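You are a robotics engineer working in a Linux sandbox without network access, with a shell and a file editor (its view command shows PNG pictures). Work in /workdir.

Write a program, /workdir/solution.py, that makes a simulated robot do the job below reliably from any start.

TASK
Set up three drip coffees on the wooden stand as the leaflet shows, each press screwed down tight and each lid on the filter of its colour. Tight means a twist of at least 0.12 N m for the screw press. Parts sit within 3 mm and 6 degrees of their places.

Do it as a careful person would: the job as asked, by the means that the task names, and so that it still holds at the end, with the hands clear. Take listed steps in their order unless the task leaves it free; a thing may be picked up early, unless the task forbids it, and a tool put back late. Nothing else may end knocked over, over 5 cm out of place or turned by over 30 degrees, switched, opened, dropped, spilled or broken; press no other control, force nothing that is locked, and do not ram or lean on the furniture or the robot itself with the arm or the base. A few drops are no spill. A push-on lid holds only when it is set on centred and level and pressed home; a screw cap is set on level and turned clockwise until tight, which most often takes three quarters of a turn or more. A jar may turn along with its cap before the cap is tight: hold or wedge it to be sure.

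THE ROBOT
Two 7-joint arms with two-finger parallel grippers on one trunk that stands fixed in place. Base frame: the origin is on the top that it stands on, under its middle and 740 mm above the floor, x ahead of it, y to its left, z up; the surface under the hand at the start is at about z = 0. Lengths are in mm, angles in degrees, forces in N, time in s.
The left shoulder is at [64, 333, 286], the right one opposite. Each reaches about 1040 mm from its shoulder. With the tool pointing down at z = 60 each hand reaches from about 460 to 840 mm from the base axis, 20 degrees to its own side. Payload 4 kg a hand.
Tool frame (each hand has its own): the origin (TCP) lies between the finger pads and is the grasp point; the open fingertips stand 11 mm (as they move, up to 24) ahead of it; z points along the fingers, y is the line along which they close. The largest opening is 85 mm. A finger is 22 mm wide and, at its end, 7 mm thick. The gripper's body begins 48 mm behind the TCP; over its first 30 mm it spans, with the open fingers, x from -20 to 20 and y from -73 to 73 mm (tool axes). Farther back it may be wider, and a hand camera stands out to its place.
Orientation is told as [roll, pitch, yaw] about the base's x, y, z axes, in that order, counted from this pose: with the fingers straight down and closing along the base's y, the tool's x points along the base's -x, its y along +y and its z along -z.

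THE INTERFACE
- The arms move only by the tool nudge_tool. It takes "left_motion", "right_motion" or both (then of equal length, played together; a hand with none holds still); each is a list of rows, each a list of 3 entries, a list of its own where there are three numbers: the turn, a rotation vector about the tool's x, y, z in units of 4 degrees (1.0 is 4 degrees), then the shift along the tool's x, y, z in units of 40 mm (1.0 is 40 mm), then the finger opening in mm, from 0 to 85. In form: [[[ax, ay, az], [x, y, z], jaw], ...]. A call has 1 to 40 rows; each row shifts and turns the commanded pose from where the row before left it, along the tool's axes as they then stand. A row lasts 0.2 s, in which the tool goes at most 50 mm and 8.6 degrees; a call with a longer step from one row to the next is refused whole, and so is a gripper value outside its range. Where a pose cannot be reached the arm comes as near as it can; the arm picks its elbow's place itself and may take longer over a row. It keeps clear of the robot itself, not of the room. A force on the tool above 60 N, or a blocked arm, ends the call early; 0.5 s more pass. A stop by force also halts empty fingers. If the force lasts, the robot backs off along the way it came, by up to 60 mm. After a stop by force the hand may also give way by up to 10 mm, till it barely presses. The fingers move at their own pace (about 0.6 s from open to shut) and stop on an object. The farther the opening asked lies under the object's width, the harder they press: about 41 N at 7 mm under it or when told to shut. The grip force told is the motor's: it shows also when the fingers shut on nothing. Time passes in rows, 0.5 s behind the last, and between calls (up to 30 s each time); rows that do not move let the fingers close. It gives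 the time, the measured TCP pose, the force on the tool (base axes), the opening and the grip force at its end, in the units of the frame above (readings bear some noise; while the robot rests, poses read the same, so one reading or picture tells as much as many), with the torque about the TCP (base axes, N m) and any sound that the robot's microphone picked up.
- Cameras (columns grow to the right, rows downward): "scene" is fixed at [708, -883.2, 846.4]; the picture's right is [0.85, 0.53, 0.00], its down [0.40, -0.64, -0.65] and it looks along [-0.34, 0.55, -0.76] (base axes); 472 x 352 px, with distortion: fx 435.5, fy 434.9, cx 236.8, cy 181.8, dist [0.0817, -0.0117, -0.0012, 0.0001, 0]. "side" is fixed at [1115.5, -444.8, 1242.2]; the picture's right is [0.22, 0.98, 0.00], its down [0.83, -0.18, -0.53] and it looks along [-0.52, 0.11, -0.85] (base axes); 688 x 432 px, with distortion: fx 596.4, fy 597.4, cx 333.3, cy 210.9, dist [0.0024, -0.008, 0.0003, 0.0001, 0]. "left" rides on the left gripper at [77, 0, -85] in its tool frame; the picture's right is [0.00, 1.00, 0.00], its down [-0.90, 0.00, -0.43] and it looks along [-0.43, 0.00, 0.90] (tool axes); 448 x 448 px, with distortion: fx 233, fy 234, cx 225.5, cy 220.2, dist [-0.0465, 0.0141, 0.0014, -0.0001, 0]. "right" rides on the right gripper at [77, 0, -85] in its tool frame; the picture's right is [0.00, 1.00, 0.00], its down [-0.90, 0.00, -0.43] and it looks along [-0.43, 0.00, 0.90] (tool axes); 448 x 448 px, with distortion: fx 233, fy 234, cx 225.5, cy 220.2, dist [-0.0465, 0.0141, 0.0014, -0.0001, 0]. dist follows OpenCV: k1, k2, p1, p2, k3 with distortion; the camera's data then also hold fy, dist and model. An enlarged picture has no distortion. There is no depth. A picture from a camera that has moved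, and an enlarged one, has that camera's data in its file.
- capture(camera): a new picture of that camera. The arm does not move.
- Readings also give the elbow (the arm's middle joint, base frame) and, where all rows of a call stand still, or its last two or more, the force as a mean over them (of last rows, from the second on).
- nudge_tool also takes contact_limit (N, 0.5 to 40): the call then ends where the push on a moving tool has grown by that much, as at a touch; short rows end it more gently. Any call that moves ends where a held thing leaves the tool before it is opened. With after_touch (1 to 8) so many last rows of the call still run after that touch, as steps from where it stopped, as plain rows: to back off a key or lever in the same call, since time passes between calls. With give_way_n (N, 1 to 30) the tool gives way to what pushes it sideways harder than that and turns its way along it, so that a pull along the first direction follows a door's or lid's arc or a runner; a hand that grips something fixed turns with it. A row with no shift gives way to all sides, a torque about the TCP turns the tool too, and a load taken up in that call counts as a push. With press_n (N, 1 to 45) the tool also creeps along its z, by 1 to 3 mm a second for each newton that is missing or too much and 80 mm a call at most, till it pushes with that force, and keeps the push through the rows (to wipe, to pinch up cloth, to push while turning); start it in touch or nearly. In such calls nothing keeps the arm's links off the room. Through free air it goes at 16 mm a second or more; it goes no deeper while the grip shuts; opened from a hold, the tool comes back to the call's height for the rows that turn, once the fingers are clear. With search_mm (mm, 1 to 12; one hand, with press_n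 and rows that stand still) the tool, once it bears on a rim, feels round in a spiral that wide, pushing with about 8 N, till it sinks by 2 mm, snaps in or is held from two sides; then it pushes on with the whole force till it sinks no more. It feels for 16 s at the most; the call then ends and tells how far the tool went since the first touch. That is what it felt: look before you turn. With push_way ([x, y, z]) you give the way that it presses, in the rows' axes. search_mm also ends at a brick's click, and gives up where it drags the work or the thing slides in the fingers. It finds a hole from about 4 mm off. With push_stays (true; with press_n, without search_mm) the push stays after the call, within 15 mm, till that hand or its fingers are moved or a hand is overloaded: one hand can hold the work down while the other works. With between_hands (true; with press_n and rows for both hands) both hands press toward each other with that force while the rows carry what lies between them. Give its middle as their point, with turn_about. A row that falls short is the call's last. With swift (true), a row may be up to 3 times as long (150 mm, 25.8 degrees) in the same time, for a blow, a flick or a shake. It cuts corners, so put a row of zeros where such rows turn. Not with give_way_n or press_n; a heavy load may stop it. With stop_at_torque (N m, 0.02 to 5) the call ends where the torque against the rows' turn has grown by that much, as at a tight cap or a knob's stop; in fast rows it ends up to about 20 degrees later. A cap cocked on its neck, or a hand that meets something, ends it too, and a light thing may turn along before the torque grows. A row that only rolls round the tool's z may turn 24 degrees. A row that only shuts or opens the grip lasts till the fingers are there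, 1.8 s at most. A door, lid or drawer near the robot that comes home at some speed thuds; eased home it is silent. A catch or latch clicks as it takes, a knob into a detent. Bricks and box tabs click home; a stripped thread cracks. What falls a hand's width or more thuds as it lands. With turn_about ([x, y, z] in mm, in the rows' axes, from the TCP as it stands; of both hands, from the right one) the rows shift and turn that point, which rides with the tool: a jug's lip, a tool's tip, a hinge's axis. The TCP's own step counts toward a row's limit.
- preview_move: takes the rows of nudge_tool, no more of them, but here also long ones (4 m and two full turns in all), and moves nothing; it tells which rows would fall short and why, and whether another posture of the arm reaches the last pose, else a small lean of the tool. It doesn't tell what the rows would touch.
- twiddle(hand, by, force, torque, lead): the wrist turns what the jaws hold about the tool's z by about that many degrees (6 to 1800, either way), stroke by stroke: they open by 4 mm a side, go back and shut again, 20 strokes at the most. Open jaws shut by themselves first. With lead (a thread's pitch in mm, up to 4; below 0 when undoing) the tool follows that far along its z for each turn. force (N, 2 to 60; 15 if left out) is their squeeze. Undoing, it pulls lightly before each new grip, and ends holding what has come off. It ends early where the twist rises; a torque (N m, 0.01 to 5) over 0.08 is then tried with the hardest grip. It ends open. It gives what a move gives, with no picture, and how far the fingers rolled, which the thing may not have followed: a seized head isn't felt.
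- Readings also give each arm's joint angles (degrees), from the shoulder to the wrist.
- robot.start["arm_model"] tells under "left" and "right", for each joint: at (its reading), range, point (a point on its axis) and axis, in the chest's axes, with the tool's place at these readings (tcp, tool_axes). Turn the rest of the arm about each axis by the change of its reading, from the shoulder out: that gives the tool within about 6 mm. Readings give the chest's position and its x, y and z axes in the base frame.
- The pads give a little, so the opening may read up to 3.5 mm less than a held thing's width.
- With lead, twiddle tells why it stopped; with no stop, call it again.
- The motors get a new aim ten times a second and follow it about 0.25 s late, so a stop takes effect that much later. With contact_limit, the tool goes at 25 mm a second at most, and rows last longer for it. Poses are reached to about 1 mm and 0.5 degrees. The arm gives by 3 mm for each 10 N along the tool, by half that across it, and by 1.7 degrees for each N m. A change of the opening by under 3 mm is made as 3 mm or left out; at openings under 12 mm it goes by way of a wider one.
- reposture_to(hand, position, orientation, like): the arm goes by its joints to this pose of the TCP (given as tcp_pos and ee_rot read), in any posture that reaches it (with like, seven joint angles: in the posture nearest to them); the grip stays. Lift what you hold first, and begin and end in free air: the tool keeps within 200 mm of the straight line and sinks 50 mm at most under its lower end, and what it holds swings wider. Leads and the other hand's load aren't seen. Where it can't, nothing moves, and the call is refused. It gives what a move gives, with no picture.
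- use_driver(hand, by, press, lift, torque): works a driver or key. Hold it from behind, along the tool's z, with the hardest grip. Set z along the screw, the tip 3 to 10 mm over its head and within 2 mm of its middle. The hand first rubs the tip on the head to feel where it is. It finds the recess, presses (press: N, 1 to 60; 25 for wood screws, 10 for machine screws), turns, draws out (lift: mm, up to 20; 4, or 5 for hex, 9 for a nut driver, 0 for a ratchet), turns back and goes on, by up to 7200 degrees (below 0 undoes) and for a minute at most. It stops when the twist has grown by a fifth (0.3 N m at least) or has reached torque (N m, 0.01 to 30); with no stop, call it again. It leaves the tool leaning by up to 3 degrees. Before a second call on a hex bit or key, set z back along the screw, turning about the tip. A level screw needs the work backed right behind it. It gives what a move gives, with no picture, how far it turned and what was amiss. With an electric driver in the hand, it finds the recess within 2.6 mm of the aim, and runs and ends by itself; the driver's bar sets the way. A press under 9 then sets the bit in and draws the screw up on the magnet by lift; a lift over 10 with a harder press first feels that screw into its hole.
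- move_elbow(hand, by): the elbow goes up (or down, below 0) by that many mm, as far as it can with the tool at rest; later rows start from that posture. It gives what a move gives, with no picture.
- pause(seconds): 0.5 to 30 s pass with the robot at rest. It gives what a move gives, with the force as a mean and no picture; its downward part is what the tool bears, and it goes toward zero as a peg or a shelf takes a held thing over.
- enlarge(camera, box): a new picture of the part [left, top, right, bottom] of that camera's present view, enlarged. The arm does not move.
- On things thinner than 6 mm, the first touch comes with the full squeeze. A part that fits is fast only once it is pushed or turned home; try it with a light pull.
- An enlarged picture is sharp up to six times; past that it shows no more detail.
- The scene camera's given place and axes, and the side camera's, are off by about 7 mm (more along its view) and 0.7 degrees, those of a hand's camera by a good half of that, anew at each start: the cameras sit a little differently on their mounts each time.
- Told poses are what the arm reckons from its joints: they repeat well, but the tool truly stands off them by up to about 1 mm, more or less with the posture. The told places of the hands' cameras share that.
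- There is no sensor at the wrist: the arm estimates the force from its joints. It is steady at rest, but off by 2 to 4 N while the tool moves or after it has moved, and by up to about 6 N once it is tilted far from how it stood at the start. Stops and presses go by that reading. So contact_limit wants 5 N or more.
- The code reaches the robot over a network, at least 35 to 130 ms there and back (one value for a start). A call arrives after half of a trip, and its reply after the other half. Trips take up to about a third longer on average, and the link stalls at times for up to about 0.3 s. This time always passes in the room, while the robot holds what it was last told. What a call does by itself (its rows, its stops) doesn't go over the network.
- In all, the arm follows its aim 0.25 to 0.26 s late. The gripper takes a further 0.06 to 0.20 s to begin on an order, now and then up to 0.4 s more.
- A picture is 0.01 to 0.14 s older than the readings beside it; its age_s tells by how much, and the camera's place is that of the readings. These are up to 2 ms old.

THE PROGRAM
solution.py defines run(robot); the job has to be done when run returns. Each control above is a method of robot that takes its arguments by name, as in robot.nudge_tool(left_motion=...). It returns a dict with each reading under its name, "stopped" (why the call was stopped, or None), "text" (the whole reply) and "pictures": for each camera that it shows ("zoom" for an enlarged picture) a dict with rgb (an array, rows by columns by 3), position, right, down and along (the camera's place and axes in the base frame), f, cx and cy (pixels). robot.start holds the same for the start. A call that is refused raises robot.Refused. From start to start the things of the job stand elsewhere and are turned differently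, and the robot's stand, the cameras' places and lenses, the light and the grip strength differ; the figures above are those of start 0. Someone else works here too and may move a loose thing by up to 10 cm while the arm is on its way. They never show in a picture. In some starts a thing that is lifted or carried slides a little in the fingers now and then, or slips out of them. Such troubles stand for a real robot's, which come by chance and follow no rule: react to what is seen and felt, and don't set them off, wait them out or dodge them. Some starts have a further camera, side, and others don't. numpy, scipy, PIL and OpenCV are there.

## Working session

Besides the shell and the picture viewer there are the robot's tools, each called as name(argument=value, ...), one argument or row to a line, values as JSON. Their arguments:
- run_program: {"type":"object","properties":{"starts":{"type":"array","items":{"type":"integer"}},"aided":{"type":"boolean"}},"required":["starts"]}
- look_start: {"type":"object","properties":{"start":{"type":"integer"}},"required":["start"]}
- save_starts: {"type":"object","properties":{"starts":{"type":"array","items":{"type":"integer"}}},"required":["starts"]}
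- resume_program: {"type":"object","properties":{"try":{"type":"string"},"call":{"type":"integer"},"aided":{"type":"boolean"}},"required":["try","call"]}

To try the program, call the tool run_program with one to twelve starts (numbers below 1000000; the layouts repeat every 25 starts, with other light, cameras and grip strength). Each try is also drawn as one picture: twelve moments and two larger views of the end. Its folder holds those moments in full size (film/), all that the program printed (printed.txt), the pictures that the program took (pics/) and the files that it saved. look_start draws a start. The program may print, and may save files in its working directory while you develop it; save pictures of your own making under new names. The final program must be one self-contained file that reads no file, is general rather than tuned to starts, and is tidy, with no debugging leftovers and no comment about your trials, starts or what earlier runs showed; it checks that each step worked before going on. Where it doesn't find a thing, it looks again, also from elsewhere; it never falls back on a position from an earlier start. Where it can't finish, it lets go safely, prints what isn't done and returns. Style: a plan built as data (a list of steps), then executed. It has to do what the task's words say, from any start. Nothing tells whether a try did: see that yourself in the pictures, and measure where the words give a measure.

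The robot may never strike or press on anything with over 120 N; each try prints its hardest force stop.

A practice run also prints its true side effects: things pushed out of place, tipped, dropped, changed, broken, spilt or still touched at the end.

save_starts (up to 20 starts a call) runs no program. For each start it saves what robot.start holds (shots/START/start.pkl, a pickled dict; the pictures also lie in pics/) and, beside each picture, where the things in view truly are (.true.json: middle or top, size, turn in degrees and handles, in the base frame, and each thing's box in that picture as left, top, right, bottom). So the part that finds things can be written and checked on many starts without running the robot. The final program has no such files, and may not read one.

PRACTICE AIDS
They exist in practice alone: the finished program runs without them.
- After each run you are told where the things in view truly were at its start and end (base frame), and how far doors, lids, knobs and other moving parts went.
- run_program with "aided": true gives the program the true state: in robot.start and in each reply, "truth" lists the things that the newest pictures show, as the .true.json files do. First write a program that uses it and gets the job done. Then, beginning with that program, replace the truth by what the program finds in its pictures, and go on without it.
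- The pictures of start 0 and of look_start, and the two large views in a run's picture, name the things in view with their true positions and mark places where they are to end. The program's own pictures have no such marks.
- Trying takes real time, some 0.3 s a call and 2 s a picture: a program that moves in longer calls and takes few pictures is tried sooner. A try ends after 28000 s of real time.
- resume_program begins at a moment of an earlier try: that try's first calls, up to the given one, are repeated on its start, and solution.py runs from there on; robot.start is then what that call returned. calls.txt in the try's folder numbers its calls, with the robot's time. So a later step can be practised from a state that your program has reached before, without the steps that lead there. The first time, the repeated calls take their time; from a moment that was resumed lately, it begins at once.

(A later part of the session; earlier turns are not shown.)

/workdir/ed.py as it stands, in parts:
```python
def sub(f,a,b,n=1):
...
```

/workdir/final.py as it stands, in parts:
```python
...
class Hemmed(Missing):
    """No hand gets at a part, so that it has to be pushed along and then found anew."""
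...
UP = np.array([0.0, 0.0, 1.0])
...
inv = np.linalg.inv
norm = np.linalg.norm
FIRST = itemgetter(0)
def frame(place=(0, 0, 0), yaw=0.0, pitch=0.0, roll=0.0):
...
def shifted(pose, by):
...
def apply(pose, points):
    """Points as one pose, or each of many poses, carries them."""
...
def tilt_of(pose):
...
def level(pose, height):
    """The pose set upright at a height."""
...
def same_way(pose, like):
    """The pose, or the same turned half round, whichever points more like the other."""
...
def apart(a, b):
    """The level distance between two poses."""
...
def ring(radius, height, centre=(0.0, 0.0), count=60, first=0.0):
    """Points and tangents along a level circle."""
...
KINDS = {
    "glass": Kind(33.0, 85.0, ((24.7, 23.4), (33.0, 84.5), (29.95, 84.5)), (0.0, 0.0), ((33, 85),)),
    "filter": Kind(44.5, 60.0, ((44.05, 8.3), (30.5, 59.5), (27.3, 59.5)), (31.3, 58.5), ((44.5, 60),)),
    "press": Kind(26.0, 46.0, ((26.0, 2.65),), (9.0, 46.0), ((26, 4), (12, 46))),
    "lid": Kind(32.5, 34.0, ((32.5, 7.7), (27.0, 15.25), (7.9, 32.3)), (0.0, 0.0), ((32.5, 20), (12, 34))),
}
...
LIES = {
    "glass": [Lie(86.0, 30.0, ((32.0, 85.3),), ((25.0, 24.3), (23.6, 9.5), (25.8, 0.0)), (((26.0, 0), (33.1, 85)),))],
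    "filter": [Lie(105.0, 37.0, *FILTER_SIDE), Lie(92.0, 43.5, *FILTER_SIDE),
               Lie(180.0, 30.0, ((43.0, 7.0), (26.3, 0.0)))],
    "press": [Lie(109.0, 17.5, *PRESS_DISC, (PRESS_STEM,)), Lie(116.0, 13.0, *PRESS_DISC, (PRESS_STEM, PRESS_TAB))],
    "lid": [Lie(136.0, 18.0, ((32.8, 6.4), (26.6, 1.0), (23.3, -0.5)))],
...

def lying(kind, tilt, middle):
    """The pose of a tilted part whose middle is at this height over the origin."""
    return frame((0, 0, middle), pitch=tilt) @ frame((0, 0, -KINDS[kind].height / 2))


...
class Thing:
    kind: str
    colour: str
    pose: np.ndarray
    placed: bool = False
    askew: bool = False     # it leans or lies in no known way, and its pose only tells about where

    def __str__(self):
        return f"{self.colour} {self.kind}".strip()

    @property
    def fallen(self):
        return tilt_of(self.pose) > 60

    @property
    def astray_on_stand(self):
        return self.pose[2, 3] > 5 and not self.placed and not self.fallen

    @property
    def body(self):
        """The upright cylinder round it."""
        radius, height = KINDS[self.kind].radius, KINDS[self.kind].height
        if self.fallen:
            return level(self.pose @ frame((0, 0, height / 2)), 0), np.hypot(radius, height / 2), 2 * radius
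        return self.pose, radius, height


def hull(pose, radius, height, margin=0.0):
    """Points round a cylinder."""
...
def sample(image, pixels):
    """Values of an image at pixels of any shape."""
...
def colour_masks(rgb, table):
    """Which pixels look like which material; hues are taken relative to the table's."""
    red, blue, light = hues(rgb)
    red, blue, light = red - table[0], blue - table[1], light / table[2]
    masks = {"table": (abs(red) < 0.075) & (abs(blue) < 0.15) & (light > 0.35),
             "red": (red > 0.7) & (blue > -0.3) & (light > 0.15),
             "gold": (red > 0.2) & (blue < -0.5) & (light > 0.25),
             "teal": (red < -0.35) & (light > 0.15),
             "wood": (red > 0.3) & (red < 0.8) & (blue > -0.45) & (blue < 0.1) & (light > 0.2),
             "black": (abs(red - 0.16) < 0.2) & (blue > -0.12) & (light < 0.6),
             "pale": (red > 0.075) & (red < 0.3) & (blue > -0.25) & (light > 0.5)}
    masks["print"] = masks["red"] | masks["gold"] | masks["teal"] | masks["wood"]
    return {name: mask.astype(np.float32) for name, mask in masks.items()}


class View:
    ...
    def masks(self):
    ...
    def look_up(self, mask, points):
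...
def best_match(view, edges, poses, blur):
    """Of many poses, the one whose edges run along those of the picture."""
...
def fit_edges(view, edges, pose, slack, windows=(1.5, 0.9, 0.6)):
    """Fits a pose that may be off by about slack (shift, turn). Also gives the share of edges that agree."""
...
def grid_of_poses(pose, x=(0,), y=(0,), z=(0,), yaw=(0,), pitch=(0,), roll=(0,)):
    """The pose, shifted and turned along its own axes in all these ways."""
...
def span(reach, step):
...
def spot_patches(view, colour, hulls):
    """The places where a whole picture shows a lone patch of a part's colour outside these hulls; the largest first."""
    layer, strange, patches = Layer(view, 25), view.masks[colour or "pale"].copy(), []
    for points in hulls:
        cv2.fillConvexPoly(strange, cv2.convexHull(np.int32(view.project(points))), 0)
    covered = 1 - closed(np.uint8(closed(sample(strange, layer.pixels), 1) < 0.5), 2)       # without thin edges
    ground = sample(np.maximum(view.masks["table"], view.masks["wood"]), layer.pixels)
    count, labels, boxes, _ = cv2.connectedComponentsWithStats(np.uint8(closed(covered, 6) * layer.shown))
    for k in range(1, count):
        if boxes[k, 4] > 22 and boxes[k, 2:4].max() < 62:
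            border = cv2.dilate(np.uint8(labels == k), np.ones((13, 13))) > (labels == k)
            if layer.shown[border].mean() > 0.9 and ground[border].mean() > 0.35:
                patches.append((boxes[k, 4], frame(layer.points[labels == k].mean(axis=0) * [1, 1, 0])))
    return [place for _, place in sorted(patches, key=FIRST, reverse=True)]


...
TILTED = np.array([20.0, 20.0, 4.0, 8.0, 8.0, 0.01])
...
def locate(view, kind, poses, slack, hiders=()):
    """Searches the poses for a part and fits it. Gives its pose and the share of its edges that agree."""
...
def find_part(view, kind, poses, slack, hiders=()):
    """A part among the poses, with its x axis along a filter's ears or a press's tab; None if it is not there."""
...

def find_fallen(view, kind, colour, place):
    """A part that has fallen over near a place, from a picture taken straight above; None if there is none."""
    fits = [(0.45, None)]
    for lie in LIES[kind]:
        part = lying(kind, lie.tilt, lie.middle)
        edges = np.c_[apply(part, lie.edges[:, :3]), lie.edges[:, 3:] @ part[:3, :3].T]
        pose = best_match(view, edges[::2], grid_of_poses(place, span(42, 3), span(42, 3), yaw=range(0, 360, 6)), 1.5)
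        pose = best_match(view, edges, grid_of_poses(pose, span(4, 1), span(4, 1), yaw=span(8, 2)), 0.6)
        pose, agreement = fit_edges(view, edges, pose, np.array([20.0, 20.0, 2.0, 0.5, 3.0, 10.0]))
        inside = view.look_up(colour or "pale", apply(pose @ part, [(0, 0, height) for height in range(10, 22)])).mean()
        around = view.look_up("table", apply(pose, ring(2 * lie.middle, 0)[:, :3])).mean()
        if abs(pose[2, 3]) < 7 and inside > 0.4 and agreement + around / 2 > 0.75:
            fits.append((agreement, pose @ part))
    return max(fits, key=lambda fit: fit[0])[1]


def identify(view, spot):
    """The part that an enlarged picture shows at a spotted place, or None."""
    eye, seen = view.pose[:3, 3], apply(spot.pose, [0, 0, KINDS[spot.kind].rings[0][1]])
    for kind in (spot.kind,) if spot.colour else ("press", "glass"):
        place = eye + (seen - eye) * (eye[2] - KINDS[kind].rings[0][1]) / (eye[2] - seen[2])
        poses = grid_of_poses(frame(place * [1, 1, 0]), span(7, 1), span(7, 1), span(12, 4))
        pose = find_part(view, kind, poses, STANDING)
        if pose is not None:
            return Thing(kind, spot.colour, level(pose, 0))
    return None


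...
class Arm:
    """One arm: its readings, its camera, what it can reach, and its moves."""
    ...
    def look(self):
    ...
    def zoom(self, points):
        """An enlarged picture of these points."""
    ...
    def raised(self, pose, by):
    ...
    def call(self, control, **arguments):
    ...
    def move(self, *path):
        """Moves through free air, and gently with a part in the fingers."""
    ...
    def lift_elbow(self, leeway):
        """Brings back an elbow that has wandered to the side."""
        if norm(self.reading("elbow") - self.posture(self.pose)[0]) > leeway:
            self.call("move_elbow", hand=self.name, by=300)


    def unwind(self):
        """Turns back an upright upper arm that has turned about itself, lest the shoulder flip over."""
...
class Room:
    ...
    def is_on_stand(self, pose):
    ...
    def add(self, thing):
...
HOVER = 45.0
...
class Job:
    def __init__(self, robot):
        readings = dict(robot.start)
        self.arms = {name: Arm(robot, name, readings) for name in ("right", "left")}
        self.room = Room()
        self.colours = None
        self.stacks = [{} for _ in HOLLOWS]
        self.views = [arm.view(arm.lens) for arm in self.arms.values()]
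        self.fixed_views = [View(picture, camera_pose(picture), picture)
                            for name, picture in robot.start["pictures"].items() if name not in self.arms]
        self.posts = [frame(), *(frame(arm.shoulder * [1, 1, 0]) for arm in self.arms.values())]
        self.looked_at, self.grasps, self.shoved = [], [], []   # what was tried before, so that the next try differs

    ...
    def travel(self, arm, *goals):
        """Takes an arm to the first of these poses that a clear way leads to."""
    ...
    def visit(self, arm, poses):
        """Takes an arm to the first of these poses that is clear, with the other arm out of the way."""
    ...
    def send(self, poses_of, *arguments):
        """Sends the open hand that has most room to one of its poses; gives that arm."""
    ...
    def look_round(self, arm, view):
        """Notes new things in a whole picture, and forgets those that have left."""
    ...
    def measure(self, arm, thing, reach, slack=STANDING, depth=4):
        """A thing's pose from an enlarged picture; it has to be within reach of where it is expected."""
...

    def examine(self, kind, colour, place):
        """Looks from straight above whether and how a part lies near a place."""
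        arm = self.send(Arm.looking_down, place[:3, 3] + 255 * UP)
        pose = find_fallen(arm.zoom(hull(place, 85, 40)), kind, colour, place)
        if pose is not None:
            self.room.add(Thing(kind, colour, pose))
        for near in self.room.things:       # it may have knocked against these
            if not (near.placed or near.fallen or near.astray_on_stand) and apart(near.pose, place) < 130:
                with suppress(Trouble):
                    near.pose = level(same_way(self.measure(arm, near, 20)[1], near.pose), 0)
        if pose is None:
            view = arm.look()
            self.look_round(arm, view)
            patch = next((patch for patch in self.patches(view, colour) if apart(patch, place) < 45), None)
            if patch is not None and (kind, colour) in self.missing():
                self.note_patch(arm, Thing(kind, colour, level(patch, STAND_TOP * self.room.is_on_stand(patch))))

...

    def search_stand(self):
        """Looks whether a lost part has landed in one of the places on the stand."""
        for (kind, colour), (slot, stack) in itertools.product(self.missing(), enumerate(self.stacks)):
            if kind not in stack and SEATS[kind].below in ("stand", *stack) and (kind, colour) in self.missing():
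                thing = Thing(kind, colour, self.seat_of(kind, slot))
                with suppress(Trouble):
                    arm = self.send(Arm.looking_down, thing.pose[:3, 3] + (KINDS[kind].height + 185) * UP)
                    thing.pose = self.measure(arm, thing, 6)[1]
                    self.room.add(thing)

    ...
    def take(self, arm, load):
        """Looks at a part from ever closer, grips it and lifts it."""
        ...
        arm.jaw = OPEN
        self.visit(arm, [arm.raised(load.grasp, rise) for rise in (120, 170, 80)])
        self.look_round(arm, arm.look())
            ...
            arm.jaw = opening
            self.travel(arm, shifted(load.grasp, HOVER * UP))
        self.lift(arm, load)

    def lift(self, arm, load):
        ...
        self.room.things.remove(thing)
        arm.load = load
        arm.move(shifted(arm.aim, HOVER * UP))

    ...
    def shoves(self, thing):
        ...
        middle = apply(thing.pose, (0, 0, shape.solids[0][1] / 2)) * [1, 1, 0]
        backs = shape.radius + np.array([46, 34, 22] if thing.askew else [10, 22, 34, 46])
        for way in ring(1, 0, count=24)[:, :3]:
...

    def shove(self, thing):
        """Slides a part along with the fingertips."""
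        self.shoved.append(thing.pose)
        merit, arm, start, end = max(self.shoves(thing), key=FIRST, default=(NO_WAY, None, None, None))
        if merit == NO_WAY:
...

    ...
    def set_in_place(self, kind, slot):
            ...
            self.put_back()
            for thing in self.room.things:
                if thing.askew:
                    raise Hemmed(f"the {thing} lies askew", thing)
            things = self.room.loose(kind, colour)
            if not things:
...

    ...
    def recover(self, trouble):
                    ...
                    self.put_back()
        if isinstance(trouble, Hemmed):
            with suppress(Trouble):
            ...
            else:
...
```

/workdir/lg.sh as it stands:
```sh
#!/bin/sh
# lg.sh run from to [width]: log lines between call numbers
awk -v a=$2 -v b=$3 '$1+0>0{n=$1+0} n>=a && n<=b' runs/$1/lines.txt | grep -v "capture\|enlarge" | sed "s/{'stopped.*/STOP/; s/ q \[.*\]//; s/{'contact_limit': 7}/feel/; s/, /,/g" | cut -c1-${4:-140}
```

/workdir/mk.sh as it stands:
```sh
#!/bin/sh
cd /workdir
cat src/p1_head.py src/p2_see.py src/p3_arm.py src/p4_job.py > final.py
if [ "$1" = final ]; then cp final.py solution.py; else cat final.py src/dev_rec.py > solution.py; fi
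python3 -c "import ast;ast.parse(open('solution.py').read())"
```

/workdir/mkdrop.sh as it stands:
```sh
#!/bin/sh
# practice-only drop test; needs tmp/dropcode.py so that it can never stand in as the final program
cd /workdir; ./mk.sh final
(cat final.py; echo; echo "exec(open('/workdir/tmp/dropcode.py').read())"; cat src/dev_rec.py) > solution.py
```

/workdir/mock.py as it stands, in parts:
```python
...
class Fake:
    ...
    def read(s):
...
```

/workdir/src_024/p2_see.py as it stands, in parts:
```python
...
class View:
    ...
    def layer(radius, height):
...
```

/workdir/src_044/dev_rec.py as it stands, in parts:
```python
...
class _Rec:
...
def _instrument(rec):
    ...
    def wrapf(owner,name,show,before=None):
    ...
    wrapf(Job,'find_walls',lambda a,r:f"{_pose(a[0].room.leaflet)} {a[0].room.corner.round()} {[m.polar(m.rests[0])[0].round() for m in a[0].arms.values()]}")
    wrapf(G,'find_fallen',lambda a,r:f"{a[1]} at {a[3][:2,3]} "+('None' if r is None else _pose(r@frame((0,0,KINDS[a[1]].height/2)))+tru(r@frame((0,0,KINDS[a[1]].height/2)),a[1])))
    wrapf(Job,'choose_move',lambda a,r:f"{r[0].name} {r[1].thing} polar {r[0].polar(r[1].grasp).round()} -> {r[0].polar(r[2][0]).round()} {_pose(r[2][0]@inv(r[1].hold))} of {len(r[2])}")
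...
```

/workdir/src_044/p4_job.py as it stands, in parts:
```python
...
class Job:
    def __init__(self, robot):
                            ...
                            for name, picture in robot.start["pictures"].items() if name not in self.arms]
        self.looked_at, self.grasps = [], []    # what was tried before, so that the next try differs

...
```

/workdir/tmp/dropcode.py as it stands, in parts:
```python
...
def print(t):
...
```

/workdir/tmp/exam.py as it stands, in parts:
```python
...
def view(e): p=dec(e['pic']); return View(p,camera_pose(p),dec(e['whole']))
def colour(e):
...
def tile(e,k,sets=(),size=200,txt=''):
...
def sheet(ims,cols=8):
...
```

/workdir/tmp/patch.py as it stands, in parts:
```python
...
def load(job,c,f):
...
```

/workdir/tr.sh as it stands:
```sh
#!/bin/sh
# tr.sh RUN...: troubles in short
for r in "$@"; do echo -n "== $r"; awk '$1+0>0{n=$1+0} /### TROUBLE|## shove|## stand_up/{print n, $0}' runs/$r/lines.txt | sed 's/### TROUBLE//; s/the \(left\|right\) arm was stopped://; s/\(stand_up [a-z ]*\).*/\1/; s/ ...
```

```bash
cd /workdir && cp -r src src_045 && python3 - <<'E'
from ed import sub
import re
# seeing
s=open('src/p2_see.py').read()
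a=s.index('def find_fallen'); b=s.index('def identify')
s=s[:a]+'''def find_fallen(view, kind, colour, place, props):
    """A part that lies near a place, tipped and raised by one of the props; None if there is none."""
    fits = [(0.45, None)]
    for lie, (tip, rise) in itertools.product(LIES[kind], props):
        part = lying(kind, lie.tilt + tip, lie.middle + rise)
        edges = np.c_[apply(part, lie.edges[:, :3]), lie.edges[:, 3:] @ part[:3, :3].T]
        pose = best_match(view, edges[::2], grid_of_poses(place, span(42, 3), span(42, 3), yaw=range(0, 360, 6)), 1.5)
        pose = best_match(view, edges, grid_of_poses(pose, span(4, 1), span(4, 1), yaw=span(8, 2)), 0.6)
        pose, agreement = fit_edges(view, edges, pose, np.array([20.0, 20.0, 2.0, 0.5, 3.0, 10.0]))
        inside = view.look_up(colour or "pale", apply(pose @ part, [(0, 0, height) for height in range(10, 22)])).mean()
        around = view.look_up("ground", apply(pose, ring(2 * lie.middle, 0)[:, :3])).mean()
        if abs(pose[2, 3]) < 7 and inside > 0.4 and agreement + around / 2 > 0.75:
            fits.append((agreement, pose @ part))
    return max(fits, key=FIRST)[1]


def find_leaning(view, kind, colour, place):
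    """A part that stands on or against something near a place; None if there is none."""
    pivot, fits = frame((0, 0, min(KINDS[kind].height / 2, 23))), []
    place = next((patch for patch in spot_patches(view, colour, ()) if apart(patch, place) < 30), place)
    for tilt in range(0, 50, 7):
        poses = grid_of_poses(place @ pivot, span(15, 3), span(15, 3), (8, 20), range(0, 360, 9), (tilt,))
        pose = best_match(view, KINDS[kind].edges[::2], poses @ inv(pivot), 1.2)
        poses = grid_of_poses(pose @ pivot, span(2, 1), span(2, 1), span(8, 4), pitch=span(4, 2), roll=span(4, 2))
        fits.append(locate(view, kind, poses @ inv(pivot), TILTED))
    pose, agreement = max(fits, key=lambda fit: fit[1])
    if agreement < 0.4:
        return None
    return pose if kind == "glass" else find_part(view, kind, pose[None], TILTED)


def find_stray(view, kind, colour, place):
    """A part that has fallen down near a place, from a picture taken straight above; None if there is none."""
    pose = find_fallen(view, kind, colour, place, ON_THE_TABLE)
    pose = find_leaning(view, kind, colour, place) if pose is None else pose
    return find_fallen(view, kind, colour, place, ON_THE_STAND) if pose is None else pose


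'''+s[b:]
open('src/p2_see.py','w').write(s)
sub(2,'''    return {name: mask.astype(np.float32)''','''    masks["ground"] = masks["table"] | masks["wood"]
    return {name: mask.astype(np.float32)''')
sub(2,'sample(np.maximum(view.masks["table"], view.masks["wood"]), layer.pixels)','sample(view.masks["ground"], layer.pixels)')
sub(2,'''def lying(kind''','''ON_THE_TABLE, ON_THE_STAND = [(0, 0)], [(15, 11), (-15, 11), (-30, 24), (0, 22)]    # more tilt, more height


def lying(kind''')
sub(2,'''}


ON_THE_TABLE''','''}
ON_THE_TABLE''')
sub(2,'''    askew: bool = False     # it leans or lies in no known way, and its pose only tells about where
''','')
sub(2,'''    def astray_on_stand(self):
        return self.pose[2, 3] > 5 and not self.placed and not self.fallen
''','''    def perched(self):
        """Whether it has come to stand on or against something by mishap."""
        return self.pose[2, 3] > 5 and not self.placed and not self.fallen

    @property
    def up(self):
        """The way in which it is lifted."""
        return self.pose[:3, 2] if self.perched else UP
''')
sub(4,'astray_on_stand','perched',0)
s=open('src/p4_job.py').read()
a=s.index('    def examine('); b=s.index('    def search_stand')
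s=s[:a]+'''    def examine(self, kind, colour, place):
        """Looks from straight above whether and how a part lies near a place."""
        arm = self.send(Arm.looking_down, place[:3, 3] + 255 * UP)
        pose = find_stray(arm.zoom(hull(place, 85, 40)), kind, colour, place)
        if pose is None:
            self.look_round(arm, arm.look())
        elif all(norm(pose[:3, 3] - known.pose[:3, 3]) > 15 for known in self.room.things if known.kind == kind):
            self.room.add(Thing(kind, colour, pose))
        for near in self.room.things:       # it may have knocked against these
            if not (near.placed or near.fallen or near.perched) and apart(near.pose, place) < 130:
                with suppress(Trouble):
                    near.pose = level(same_way(self.measure(arm, near, 20)[1], near.pose), 0)

'''+s[b:]
open('src/p4_job.py','w').write(s)
sub(4,'''            for thing in self.room.things:
                if thing.askew:
                    raise Hemmed(f"the {thing} lies askew", thing)
''','')
sub(4,'''self.looked_at, self.grasps, self.shoved = [], [], []   # what''','''self.looked_at, self.grasps = [], []    # what''')
sub(4,'''        self.shoved.append(thing.pose)
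''','')
sub(4,'''np.array([46, 34, 22] if thing.askew else [10, 22, 34, 46])''','''np.array([10, 22, 34, 46])''')
sub(4,'''        if isinstance(trouble, Hemmed):''','''        if isinstance(trouble, Hemmed) and not self.room.is_on_stand(trouble.args[1].pose):''')
sub(4,'''        self.visit(arm, [arm.raised(load.grasp, rise) for rise in (120, 170, 80)])''','''        self.visit(arm, [arm.raised(shifted(load.grasp, rise * (thing.up - UP)), rise) for rise in (120, 170, 80)])''')
sub(4,'''            self.travel(arm, shifted(load.grasp, HOVER * UP))
        self.lift''','''            self.travel(arm, shifted(load.grasp, HOVER * thing.up))
        self.lift''')
sub(4,'''        arm.load = load
        arm.move(shifted(arm.aim, HOVER * UP))''','''        arm.load = load
        arm.move(shifted(arm.aim, HOVER * thing.up))''')
sub(3,'''self.call("move_elbow", hand=self.name, by=300)


''','''self.call("move_elbow", hand=self.name, by=300)

''')
sub('d',"wrapf(G,'find_fallen'","wrapf(G,'find_stray'")
E
./mk.sh final; grep -n "askew\|shoved" final.py; grep -n "def ease" -A9 src/p4_job.py | head -12
cat > tmp/stray.py <<'E'
import sys,time; sys.path.insert(0,'/workdir/tmp')
from exam import *
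ims=[]
for k,e in enumerate(D):
    v=view(e); c=colour(e); place=frame((e['x'],e['y'],0))
    if not any(apart(p,place)<30 for p in spot_patches(v,c,[])): continue
    p=find_stray(v,e['kind'],c,place)
    if e['found'] and p is not None and abs(tilt_of(p)-min([l.tilt for l in LIES[e['kind']]],key=lambda t:abs(t-tilt_of(p))))<5: continue
    mid=place[:3,3] if p is None else apply(p,(0,0,KINDS[e['kind']].height/2))
    T=[(t['centre'],t['tilt']) for t in e['truth'] or [] if t['name'].endswith(e['kind']) and norm(np.array(t['centre'][:2])-mid[:2])<40]
    print(k,e['kind'],e['found'],None if p is None else (mid.round().tolist(),round(tilt_of(p))),T,flush=True)
    ims.append(tile(e,k,[] if p is None else [apply(p,KINDS[e['kind']].edges[:,:3])],size=160))
sheet(ims[:60],10)
E
timeout 560 python3 tmp/stray.py | tr -d ' '
```

```text
517:    def ease(self, arm, pose, load, spare, rise):
518-        """How well a hand gets down to a grasp and up again; NO_WAY if it does not."""
519-        strain = arm.posture(pose)[2]
520-        if strain > 1 or tilt_of(pose @ FINGERS_DOWN) > 75:
521-            return NO_WAY
522-        poses = pose, shifted(pose, rise * UP), arm.raised(pose, 120)
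523-        gap = min(self.gap(arm, there, spare, load.grip.opening) for there in poses)
524-        return min(gap, 25) - 40 * strain ** 3 - abs(arm.polar(pose)[3]) / 20 if gap > 3 else NO_WAY
525-
526-    def tried_before(self, arm, grasp):
2pressFalse([266.0,-70.0,7.0],115)[([271.0,-73.0,16.0],111)]
6pressFalseNone[]
29glassFalseNone[]
67pressFalseNone[]
104filterFalse([153.0,-190.0,41.0],26)[([155.0,-186.0,41.0],26)]
110filterFalse([153.0,-190.0,42.0],26)[([155.0,-186.0,41.0],26)]
111filterFalse([153.0,-190.0,42.0],26)[([155.0,-186.0,41.0],26)]
128glassFalseNone[]
129glassFalseNone[]
151glassFalse([258.0,-104.0,50.0],25)[([261.0,-104.0,59.0],25)]
152glassFalse([257.0,-103.0,50.0],36)[([260.0,-102.0,59.0],36)]
153glassFalseNone[([233.0,-153.0,50.0],68)]
154glassFalse([204.0,-211.0,53.0],60)[([200.0,-209.0,53.0],60)]
155glassFalseNone[([200.0,-209.0,52.0],62)]
160glassFalse([276.0,-237.0,59.0],53)[([279.0,-233.0,56.0],53)]
161glassFalse([207.0,-279.0,57.0],53)[([210.0,-275.0,56.0],53)]
162glassFalse([207.0,-279.0,57.0],51)[([210.0,-275.0,56.0],53)]
167glassFalse([462.0,-236.0,67.0],0)[([457.0,-237.0,65.0],0)]
170glassFalse([384.0,-198.0,59.0],18)[([375.0,-199.0,59.0],19)]
171glassFalse([439.0,-215.0,53.0],0)[([430.0,-215.0,53.0],0)]
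172glassFalse([282.0,-109.0,60.0],24)[([283.0,-109.0,59.0],24)]
175filterFalse([288.0,-172.0,42.0],27)[([290.0,-173.0,41.0],27)]
176filterFalse([288.0,-173.0,42.0],27)[([290.0,-173.0,41.0],27)]
178filterFalse([288.0,-173.0,42.0],27)[([290.0,-173.0,41.0],27)]
193glassFalseNone[]
207glassTrueNone[]
208glassFalseNone[]
218glassTrueNone[]
219filterFalse([166.0,-56.0,28.0],17)[]
226filterFalseNone[]
227filterFalse([166.0,-57.0,28.0],17)[]
230filterFalse([166.0,-57.0,28.0],17)[]
231filterFalseNone[]
249glassFalseNone[]
285glassFalseNone[]
313glassFalse([457.0,-142.0,43.0],100)[]
378glassFalseNone[]
388glassFalse([456.0,-142.0,44.0],101)[]
405glassFalse([325.0,-22.0,54.0],30)[]
420glassFalse([324.0,-22.0,55.0],30)[]
429glassFalse([324.0,-21.0,55.0],30)[]
432glassFalseNone[]
```

```bash
cd /workdir; timeout 500 python3 mock.py real 0 6 2>&1 | tail -7 | cut -c1-150; awk 'length>120' final.py; python3 tmp/unused.py; ./mkdrop.sh
```

```text
0 ok   19s rows 2062 views 3 gap (44, 'set filter 1 in place') l0 l8 l22 r-8  
1 ok   22s rows 1981 views 3 gap (29, 'calibrate the right camera') l0 l8 r-8  
2 ok   21s rows 1952 views 3 gap (31, 'set filter 3 in place') l0 r-8 l8 r15  
3 ok   19s rows 1951 views 3 gap (27, 'calibrate the right camera') l0 l0 r-8 l0 l8  
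4 ok   22s rows 2095 views 3 gap (24, 'calibrate the left camera') l0 r-8 l15 r-8 l0 r-8  
5 ok   17s rows 2149 views 3 gap (16, 'set filter 1 in place') l0 r-8 l0 l15 l22 r8  
def run
arg reach lean
```

run_program(
  starts=[251,254,256,257,259,260],
  aided=true,
)

```text
start 251: the program ran to its end; ended at 992 s after 653 calls; force stops 0; side effects: drip cup2 was dropped, not set down; drip glass1 was dropped, not set down; drip glass3 was dropped, not set down; drip cup1 was dropped, not set down; drip cup3 was dropped, not set down; picture: runs/046_start251/film.png
truly, at the start (base frame, mm): coffee stand middle [339.0, -184.0, 11.0], turned -46.0 degrees; milk glass middle [346.0, -4.0, 43.0], turned 64.0 degrees; red drip filter middle [200.0, 47.0, 30.0], turned 115.0 degrees; red filter lid middle [737.0, -272.0, 17.0], turned 58.0 degrees; milk glass middle [430.0, -109.0, 43.0], turned -96.0 degrees; gold drip filter middle [173.0, 199.0, 30.0], turned -45.0 degrees; gold filter lid middle [704.0, -452.0, 17.0], turned 154.0 degrees; milk glass middle [413.0, 73.0, 43.0], turned 139.0 degrees; teal drip filter middle [130.0, -178.0, 30.0], turned -118.0 degrees; teal filter lid middle [469.0, -472.0, 17.0], turned -106.0 degrees; screw press middle [527.0, -187.0, 23.0], turned -49.0 degrees; screw press middle [393.0, -381.0, 23.0], turned 142.0 degrees; screw press middle [541.0, -77.0, 23.0], turned 62.0 degrees; leaflet middle [589.0, 130.0, 133.0], turned -47.0 degrees
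truly, at the end (base frame, mm): coffee stand middle [339.0, -184.0, 11.0], turned -47.0 degrees; milk glass middle [419.0, -267.0, 53.0], turned 51.0 degrees; red drip filter middle [260.0, -100.0, 119.0], turned 91.0 degrees; red filter lid middle [260.0, -100.0, 160.0], turned 101.0 degrees; milk glass middle [259.0, -101.0, 53.0], turned -156.0 degrees; gold drip filter middle [339.0, -183.0, 119.0], turned -60.0 degrees; gold filter lid middle [339.0, -182.0, 160.0], turned 109.0 degrees; milk glass middle [339.0, -184.0, 53.0], turned 81.0 degrees; teal drip filter middle [418.0, -268.0, 119.0], turned -30.0 degrees; teal filter lid middle [418.0, -268.0, 160.0], turned -110.0 degrees; screw press middle [527.0, -187.0, 23.0], turned -49.0 degrees; screw press middle [393.0, -381.0, 23.0], turned 142.0 degrees; screw press middle [541.0, -77.0, 23.0], turned 62.0 degrees
9 drops; All three coffees are set up.

start 254: the program ran to its end; ended at 1263 s after 787 calls; force stops 0; side effects: none; picture: runs/046_start254/film.png
truly, at the start (base frame, mm): coffee stand middle [289.0, -206.0, 11.0], turned -45.0 degrees; milk glass middle [45.0, -159.0, 43.0], turned 86.0 degrees; red drip filter middle [126.0, -5.0, 30.0], turned 46.0 degrees; red filter lid middle [593.0, -199.0, 17.0], turned -91.0 degrees; milk glass middle [494.0, -342.0, 43.0], turned -12.0 degrees; gold drip filter middle [395.0, -80.0, 30.0], turned -66.0 degrees; gold filter lid middle [491.0, -481.0, 17.0], turned -126.0 degrees; milk glass middle [243.0, -347.0, 43.0], turned 41.0 degrees; teal drip filter middle [300.0, 93.0, 30.0], turned -61.0 degrees; teal filter lid middle [562.0, -406.0, 17.0], turned -45.0 degrees; screw press middle [468.0, -621.0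, 23.0], turned -127.0 degrees; screw press middle [290.0, -461.0, 23.0], turned -50.0 degrees; screw press middle [669.0, -421.0, 23.0], turned 171.0 degrees; leaflet middle [636.0, 0.0, 133.0], turned -45.0 degrees
truly, at the end (base frame, mm): coffee stand middle [289.0, -205.0, 11.0], turned -45.0 degrees; milk glass middle [371.0, -286.0, 53.0], turned -65.0 degrees; red drip filter middle [209.0, -124.0, 119.0], turned 76.0 degrees; red filter lid middle [209.0, -124.0, 160.0], turned -38.0 degrees; milk glass middle [209.0, -123.0, 53.0], turned 48.0 degrees; gold drip filter middle [288.0, -205.0, 119.0], turned 61.0 degrees; gold filter lid middle [288.0, -205.0, 160.0], turned -116.0 degrees; milk glass middle [289.0, -204.0, 53.0], turned 77.0 degrees; teal drip filter middle [372.0, -286.0, 119.0], turned 165.0 degrees; teal filter lid middle [120.0, -416.0, 18.0], turned -155.0 degrees; screw press middle [468.0, -621.0, 23.0], turned -127.0 degrees; screw press middle [290.0, -461.0, 23.0], turned -50.0 degrees; screw press middle [669.0, -421.0, 23.0], turned 171.0 degrees; leaflet middle [636.0, 0.0, 133.0], turned -45.0 degrees
8 drops; STUCK set lid 3 in place: no loose lid is to be seen

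start 256: the program ran to its end; ended at 953 s after 622 calls; force stops 0; side effects: none; picture: runs/046_start256/film.png
truly, at the start (base frame, mm): coffee stand middle [372.0, -203.0, 11.0], turned -47.0 degrees; milk glass middle [210.0, -217.0, 43.0], turned -174.0 degrees; red drip filter middle [130.0, -82.0, 30.0], turned 126.0 degrees; red filter lid middle [582.0, -217.0, 17.0], turned 43.0 degrees; milk glass middle [735.0, -299.0, 43.0], turned -95.0 degrees; gold drip filter middle [226.0, 105.0, 30.0], turned 23.0 degrees; gold filter lid middle [507.0, -464.0, 17.0], turned -163.0 degrees; milk glass middle [493.0, -14.0, 43.0], turned 45.0 degrees; teal drip filter middle [302.0, -308.0, 30.0], turned 49.0 degrees; teal filter lid middle [642.0, -519.0, 17.0], turned -98.0 degrees; screw press middle [379.0, -420.0, 23.0], turned 63.0 degrees; screw press middle [572.0, -376.0, 23.0], turned 137.0 degrees; screw press middle [431.0, -91.0, 23.0], turned -156.0 degrees; leaflet middle [631.0, 71.0, 133.0], turned -46.0 degrees
truly, at the end (base frame, mm): coffee stand middle [372.0, -203.0, 11.0], turned -47.0 degrees; milk glass middle [372.0, -202.0, 53.0], turned 130.0 degrees; red drip filter middle [294.0, -116.0, 119.0], turned 74.0 degrees; red filter lid middle [132.0, -375.0, 18.0], turned 60.0 degrees; milk glass middle [450.0, -287.0, 53.0], turned 19.0 degrees; gold drip filter middle [372.0, -202.0, 119.0], turned -74.0 degrees; gold filter lid middle [507.0, -464.0, 17.0], turned -163.0 degrees; milk glass middle [294.0, -117.0, 53.0], turned 61.0 degrees; teal drip filter middle [451.0, -287.0, 119.0], turned -31.0 degrees; teal filter lid middle [642.0, -519.0, 17.0], turned -98.0 degrees; screw press middle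 [379.0, -420.0, 23.0], turned 63.0 degrees; screw press middle [572.0, -376.0, 23.0], turned 137.0 degrees; screw press middle [431.0, -91.0, 23.0], turned -156.0 degrees
7 drops; STUCK set lid 1 in place: no loose lid is to be seen

start 257: the program ran to its end; ended at 1580 s after 837 calls; force stops 0; side effects: none; picture: runs/046_start257/film.png
truly, at the start (base frame, mm): coffee stand middle [358.0, -193.0, 11.0], turned -48.0 degrees; milk glass middle [328.0, 28.0, 43.0], turned 6.0 degrees; red drip filter middle [110.0, 119.0, 30.0], turned 119.0 degrees; red filter lid middle [587.0, -246.0, 17.0], turned -148.0 degrees; milk glass middle [398.0, -57.0, 43.0], turned 165.0 degrees; gold drip filter middle [275.0, 217.0, 30.0], turned 47.0 degrees; gold filter lid middle [212.0, -407.0, 17.0], turned 180.0 degrees; milk glass middle [499.0, -160.0, 43.0], turned -23.0 degrees; teal drip filter middle [142.0, -180.0, 30.0], turned 27.0 degrees; teal filter lid middle [746.0, -285.0, 17.0], turned 50.0 degrees; screw press middle [651.0, -470.0, 23.0], turned -3.0 degrees; screw press middle [553.0, -437.0, 23.0], turned 112.0 degrees; screw press middle [680.0, -345.0, 23.0], turned 121.0 degrees; leaflet middle [621.0, 85.0, 133.0], turned -42.0 degrees
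truly, at the end (base frame, mm): coffee stand middle [358.0, -192.0, 11.0], turned -48.0 degrees; milk glass middle [436.0, -278.0, 53.0], turned 70.0 degrees; red drip filter middle [281.0, -107.0, 119.0], turned 90.0 degrees; red filter lid middle [582.0, -255.0, 17.0], turned -150.0 degrees; milk glass middle [281.0, -107.0, 53.0], turned -170.0 degrees; gold drip filter middle [359.0, -192.0, 119.0], turned 90.0 degrees; gold filter lid middle [212.0, -407.0, 17.0], turned 180.0 degrees; milk glass middle [359.0, -192.0, 53.0], turned 36.0 degrees; teal drip filter middle [435.0, -278.0, 119.0], turned 136.0 degrees; teal filter lid middle [746.0, -285.0, 17.0], turned 50.0 degrees; screw press middle [281.0, -107.0, 139.0], turned 90.0 degrees; screw press middle [435.0, -278.0, 139.0], turned 150.0 degrees; screw press middle [359.0, -192.0, 139.0], turned -16.0 degrees
9 drops; All three coffees are set up.

start 259: the program ran to its end; ended at 869 s after 590 calls; force stops 0; side effects: none; picture: runs/046_start259/film.png
truly, at the start (base frame, mm): coffee stand middle [297.0, -211.0, 11.0], turned -44.0 degrees; milk glass middle [506.0, -121.0, 43.0], turned -121.0 degrees; red drip filter middle [149.0, 47.0, 30.0], turned -47.0 degrees; red filter lid middle [579.0, -524.0, 17.0], turned 10.0 degrees; milk glass middle [415.0, -46.0, 43.0], turned -47.0 degrees; gold drip filter middle [330.0, 44.0, 30.0], turned 36.0 degrees; gold filter lid middle [319.0, -543.0, 17.0], turned -37.0 degrees; milk glass middle [546.0, -352.0, 43.0], turned 91.0 degrees; teal drip filter middle [19.0, -152.0, 30.0], turned -60.0 degrees; teal filter lid middle [289.0, -414.0, 17.0], turned -53.0 degrees; screw press middle [228.0, -328.0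, 23.0], turned -24.0 degrees; screw press middle [648.0, -282.0, 23.0], turned 45.0 degrees; screw press middle [461.0, -210.0, 23.0], turned -4.0 degrees; leaflet middle [573.0, 65.0, 133.0], turned -45.0 degrees
truly, at the end (base frame, mm): coffee stand middle [297.0, -211.0, 11.0], turned -44.0 degrees; milk glass middle [297.0, -211.0, 53.0], turned 172.0 degrees; red drip filter middle [215.0, -131.0, 119.0], turned -45.0 degrees; red filter lid middle [579.0, -524.0, 17.0], turned 10.0 degrees; milk glass middle [214.0, -131.0, 53.0], turned -27.0 degrees; gold drip filter middle [297.0, -211.0, 119.0], turned -31.0 degrees; gold filter lid middle [319.0, -543.0, 17.0], turned -37.0 degrees; milk glass middle [379.0, -291.0, 53.0], turned -168.0 degrees; teal drip filter middle [380.0, -291.0, 119.0], turned -151.0 degrees; teal filter lid middle [289.0, -414.0, 17.0], turned -53.0 degrees; screw press middle [380.0, -291.0, 139.0], turned 0.0 degrees; screw press middle [297.0, -211.0, 139.0], turned -15.0 degrees; screw press middle [215.0, -131.0, 139.0], turned 90.0 degrees
8 drops; All three coffees are set up.

start 260: the program ran to its end; ended at 1297 s after 781 calls; force stops 0; side effects: none; picture: runs/046_start260/film.png
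truly, at the start (base frame, mm): coffee stand middle [362.0, -179.0, 11.0], turned -44.0 degrees; milk glass middle [408.0, -37.0, 43.0], turned -142.0 degrees; red drip filter middle [192.0, 16.0, 30.0], turned 94.0 degrees; red filter lid middle [692.0, -475.0, 17.0], turned -48.0 degrees; milk glass middle [350.0, -368.0, 43.0], turned 44.0 degrees; gold drip filter middle [309.0, 183.0, 30.0], turned -40.0 degrees; gold filter lid middle [489.0, -407.0, 17.0], turned -100.0 degrees; milk glass middle [520.0, -129.0, 43.0], turned -38.0 degrees; teal drip filter middle [90.0, -108.0, 30.0], turned 148.0 degrees; teal filter lid middle [552.0, -538.0, 17.0], turned -22.0 degrees; screw press middle [592.0, -199.0, 23.0], turned -13.0 degrees; screw press middle [751.0, -250.0, 23.0], turned 44.0 degrees; screw press middle [645.0, -301.0, 23.0], turned 49.0 degrees; leaflet middle [661.0, 60.0, 133.0], turned -45.0 degrees
truly, at the end (base frame, mm): coffee stand middle [362.0, -180.0, 11.0], turned -45.0 degrees; milk glass middle [281.0, -99.0, 53.0], turned -157.0 degrees; red drip filter middle [281.0, -99.0, 119.0], turned 91.0 degrees; red filter lid middle [692.0, -475.0, 17.0], turned -48.0 degrees; milk glass middle [363.0, -178.0, 53.0], turned 129.0 degrees; gold drip filter middle [363.0, -178.0, 119.0], turned -120.0 degrees; gold filter lid middle [489.0, -414.0, 17.0], turned -100.0 degrees; milk glass middle [445.0, -260.0, 53.0], turned -141.0 degrees; teal drip filter middle [445.0, -261.0, 119.0], turned -59.0 degrees; teal filter lid middle [552.0, -538.0, 17.0], turned -22.0 degrees; screw press middle [486.0, -372.0, 33.0], turned -91.0 degrees; screw press middle [363.0, -178.0, 139.0], turned -15.0 degrees; screw press middle [281.0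, -99.0, 139.0], turned 90.0 degrees
8 drops; STUCK set press 3 in place: the press is not where it was
```

```bash
cd /workdir && ./mk.sh; ./tr.sh 046_start251 046_start254 046_start256 046_start260 | cut -c1-1700; for r in 254 256 260; do awk '$1+0>0{n=$1+0} /find_stray|## shove/{print n,$0}' runs/046_start$r/lines.txt | cut -c1-150 | tail -4; done
```

```text
== 046_start251; 52 gold filter is not where it was; 104 DROP glass at [ 292. -105. 108.]; 169 DROP glass at [413. 73. 119.]; 226 DROP glass at [ 372. -160. 169.]; 256 glass does not show in fingers; 285 DROP red filter at [177. -64. 120.]; 347 DROP gold filter at [205. 294. 134.]; 404 DROP teal filter at [ 223. -200. 194.]; 464 DROP red lid at [ 724. -274. 194.]; 495 SLIP; 551 DROP gold lid at [ 704. -452. 134.]; 606 DROP teal lid at [ 386. -400. 83.]
== 046_start254; 93 DROP glass at [190. -48. 116.]; 162 DROP glass at [ 292. -196. 70.]; 209 stand_up glass ; 209 no hand gets at glass; 209 shove glass [222.9,2.5,26.5]; 230 stand_up glass ; 264 DROP glass at [151. 157. 144.]; 296 glass does not show in fingers; 357 DROP gold filter at [ 283. -196. 196.]; 409 DROP teal filter at [305. 95. 106.]; 426 stand_up teal filter ; 479 DROP red lid at [ 593. -199. 194.]; 538 DROP gold lid at [ 457. -403. 194.]; 591 DROP teal lid at [ 329. -315. 193.]; 697 no loose lid is to be seen x2
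== 046_start256; 88 DROP glass at [480. -17. 94.]; 148 DROP glass at [ 365. -209. 129.]; 208 DROP glass at [ 433. -278. 106.]; 265 DROP red filter at [154. -75. 60.]; 323 DROP gold filter at [295. -55. 195.]; 381 DROP teal filter at [ 302. -307. 72.]; 430 DROP red lid at [ 325. -157. 195.]; 530 no loose lid is to be seen x2
== 046_start260; 111 DROP glass at [ 438. -129. 66.]; 152 stand_up glass ; 178 DROP glass at [522. -99. 93.]; 228 DROP red filter at [ 159. -172. 120.]; 291 DROP gold filter at [308. 183. 165.]; 316 stand_up gold filter ; 372 DROP teal filter at [ 91. -109. 105.]; 389 stand_up teal filter ; 407 teal filter is not where it was; 430 SLIP; 485 DROP press at [ 584. -194. 184.]; 547 DROP press at [ 593. -208. 184.]; 566 stand_up press x2; 622 press needs another grasp; 637 DROP press at [ 489. -362. 70.]; 657 press is not where it was x8
179   # find_stray glass at [ 288.61588884 -207.11848083] [289.0,-210.0,57.9] yaw -117 tilt 16.2 TRUE [289.0, -210.0] z4.0 yaw 33.0 tilt 16
209 ## shove glass [222.9,2.5,26.5] yaw 82 tilt 85.2
230   # find_stray glass at [258.02883644 -51.65033778] [266.8,-24.9,29.3] yaw 74 tilt 85.5 TRUE [267.0, -26.0] z-20.0 yaw 166.0 tilt 86
426   # find_stray filter at [391.93670996  91.33582035] [399.2,92.0,37.1] yaw 165 tilt 105.2 TRUE [400.0, 91.0] z-26.0 yaw -110.0 tilt 105
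165   # find_stray glass at [ 371.99318406 -200.41529167] [375.8,-197.7,58.8] yaw 45 tilt 18.3 TRUE [375.0, -199.0] z4.0 yaw 171.0 tilt 19
220   # find_stray glass at [ 448.34618146 -284.90251709] [453.8,-287.3,59.5] yaw -18 tilt 26.5 TRUE [453.0, -288.0] z4.0 yaw -94.0 tilt 27
724   # find_stray press at [ 487.30972645 -365.57721734] [486.1,-391.1,34.8] yaw -150 tilt 22.9 TRUE [486.0, -372.0] z-1.0 yaw -91.0 tilt 30
741   # find_stray press at [ 485.43710367 -364.79264323] [486.2,-390.8,34.6] yaw -149 tilt 22.1 TRUE [486.0, -372.0] z-1.0 yaw -91.0 tilt 30
758   # find_stray press at [ 487.73618949 -365.84235077] [488.7,-390.9,34.9] yaw -30 tilt 22.8 TRUE [486.0, -372.0] z-1.0 yaw -91.0 tilt 30
776   # find_stray press at [ 487.52665145 -365.66386457] [486.7,-391.0,34.5] yaw -150 tilt 22.7 TRUE [486.0, -372.0] z-1.0 yaw -91.0 tilt 30
```

```bash
cd /workdir && ./lg.sh 046_start251 478 500 150 | grep -v "locate\|identify" | head -24; grep -h "dropped" runs/*/printed.txt 2>/dev/null | head -3; awk '$1+0>0{n=$1+0} n>=640 && n<=660' runs/046_start260/lines.txt | grep "#" | cut -c1-140 | head -20
```

```text
478 nudge r 15  t 752.8 [701.2,-349.9,272.4] [0.0,0.1,-105.3] F [1.2,-0.8,1.2] Tz -0.09 w 85.3 0.1 
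### set_in_place ('lid',0) cpu 132
## take right red lid [724.4,-274.2,0.0] yaw -0 tilt 0.0 w 15.6 turn 225 polar [  5. 667.  46.  40.   0.   0.]
483 nudge r 6  t 758.2 [724.6,-273.0,167.0] [0.2,-0.2,-134.8] F [1.7,-0.1,1.1] Tz -0.04 w 85.3 0.0 
487 nudge r 4  t 761.6 [724.0,-273.2,90.6] [0.2,-0.2,-134.7] F [0.7,-0.6,1.2] Tz -0.06 w 85.3 0.1 
490 nudge r 2  t 763.5 [724.6,-272.7,91.8] [0.0,0.3,-135.0] F [0.6,-1.2,0.5] Tz 0.09 w 36.4 0.1 
491 nudge r 10 feel t 766.1 [724.9,-272.8,46.4] [0.0,0.2,-135.1] F [0.0,0.1,0.2] Tz -0.11 w 36.4 0.2 
492 nudge r 1  t 767.3 [724.9,-272.8,46.3] [0.0,0.3,-135.1] F [0.1,-0.2,0.2] Tz -0.13 w 15.5 34.0 
493 nudge r 4  t 768.7 [724.9,-272.6,91.4] [0.0,0.2,-135.0] F [2.7,-0.9,0.9] Tz -0.11 w 15.5 33.7 
495 nudge r 40  t 770.7 [724.7,-271.9,143.5] [0.0,0.3,-135.0] F [1.4,0.0,-0.5] Tz -0.2 w 0.0 27.4 STOP
### TROUBLE the right arm was stopped: stopped in row 4 (right hand): the held thing left the tool; the commanded pose is now the measured one
### recover  cpu 136
496 nudge r 1  t 771.5 [724.7,-272.0,143.4] [0.0,0.3,-135.0] F [1.5,-0.2,-0.4] Tz -0.2 w 0.0 27.6 
497 nudge r 1  t 772.7 [724.7,-272.0,143.4] [0.0,0.3,-135.0] F [1.6,-0.1,-0.4] Tz -0.21 w 36.0 0.0 
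498 nudge r 3  t 773.9 [724.2,-271.8,203.7] [0.0,0.3,-135.0] F [0.6,0.2,0.9] Tz -0.08 w 36.0 0.1 
500 nudge r 23  t 779.4 [204.4,-160.2,268.1] [-0.1,0.2,-131.2] F [1.2,-0.5,0.9] Tz 0.05 w 85.3 0.1 
  # locate_holes [443.5,-260.4,108.0] yaw 47 tilt 0.0 n 0
  # locate press [80.0,-345.0,1.2] yaw -0 tilt 2.5 agree 0.35
  # locate glass [102.8,-347.2,0.0] yaw 0 tilt 0.0 agree 0.00
  # identify spot glass [ 102.82053681 -347.19193189] -> None
  # locate press [487.0,-382.3,14.9] yaw -179 tilt 18.0 agree 0.67 TRUE [486.0, -372.0] z-1.0 yaw -91.0 tilt 30
  # locate press [487.0,-382.3,14.8] yaw -170 tilt 17.7 agree 0.67 TRUE [486.0, -372.0] z-1.0 yaw -91.0 tilt 30
  # locate press [486.9,-382.3,14.0] yaw -63 tilt 16.4 agree 0.67 TRUE [486.0, -372.0] z-1.0 yaw -91.0 tilt 30
  # locate press [486.8,-383.0,13.5] yaw -90 tilt 21.2 agree 0.96 TRUE [486.0, -372.0] z-1.0 yaw -91.0 tilt 30
  # locate press [486.8,-383.1,13.4] yaw 108 tilt 30.2 agree 0.90 TRUE [486.0, -372.0] z-1.0 yaw -91.0 tilt 30
  # locate press [486.8,-383.1,13.6] yaw 90 tilt 30.1 agree 0.92 TRUE [486.0, -372.0] z-1.0 yaw -91.0 tilt 30
  # locate press [486.8,-383.1,13.6] yaw 90 tilt 30.2 agree 0.92 TRUE [486.0, -372.0] z-1.0 yaw -91.0 tilt 30
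  # locate press [488.9,-415.4,28.0] yaw 108 tilt 46.9 agree 0.46
  # locate press [486.8,-383.0,13.6] yaw -90 tilt 21.3 agree 0.94 TRUE [486.0, -372.0] z-1.0 yaw -91.0 tilt 30
  # locate_holes [486.6,-382.0,13.8] yaw -31 tilt 21.5 n 12 TRUE [486.0, -372.0] z-1.0 yaw -91.0 tilt 30
  # find_stray press at [ 485.85851149 -364.91345088] [487.8,-390.4,35.2] yaw -31 tilt 21.5 TRUE [486.0, -372.0] z-1.0 yaw -91.0 tilt 30
  # locate lid [488.9,-414.7,-1.0] yaw 0 tilt 1.2 agree 1.00 TRUE [489.0, -414.0] z0.0 yaw -100.0 tilt 0
### set_in_place ('press', 2) cpu 225
## take right press [486.6,-382.0,13.8] yaw -31 tilt 21.5 w 6.8 turn 180 polar [-23. 483.  66.  -8. -14. -17.]
  # locate lid [215.1,9.1,-17.9] yaw -0 tilt 0.6 agree 0.12
  # identify spot gold lid [221.70893933  -2.69301419] -> None
```

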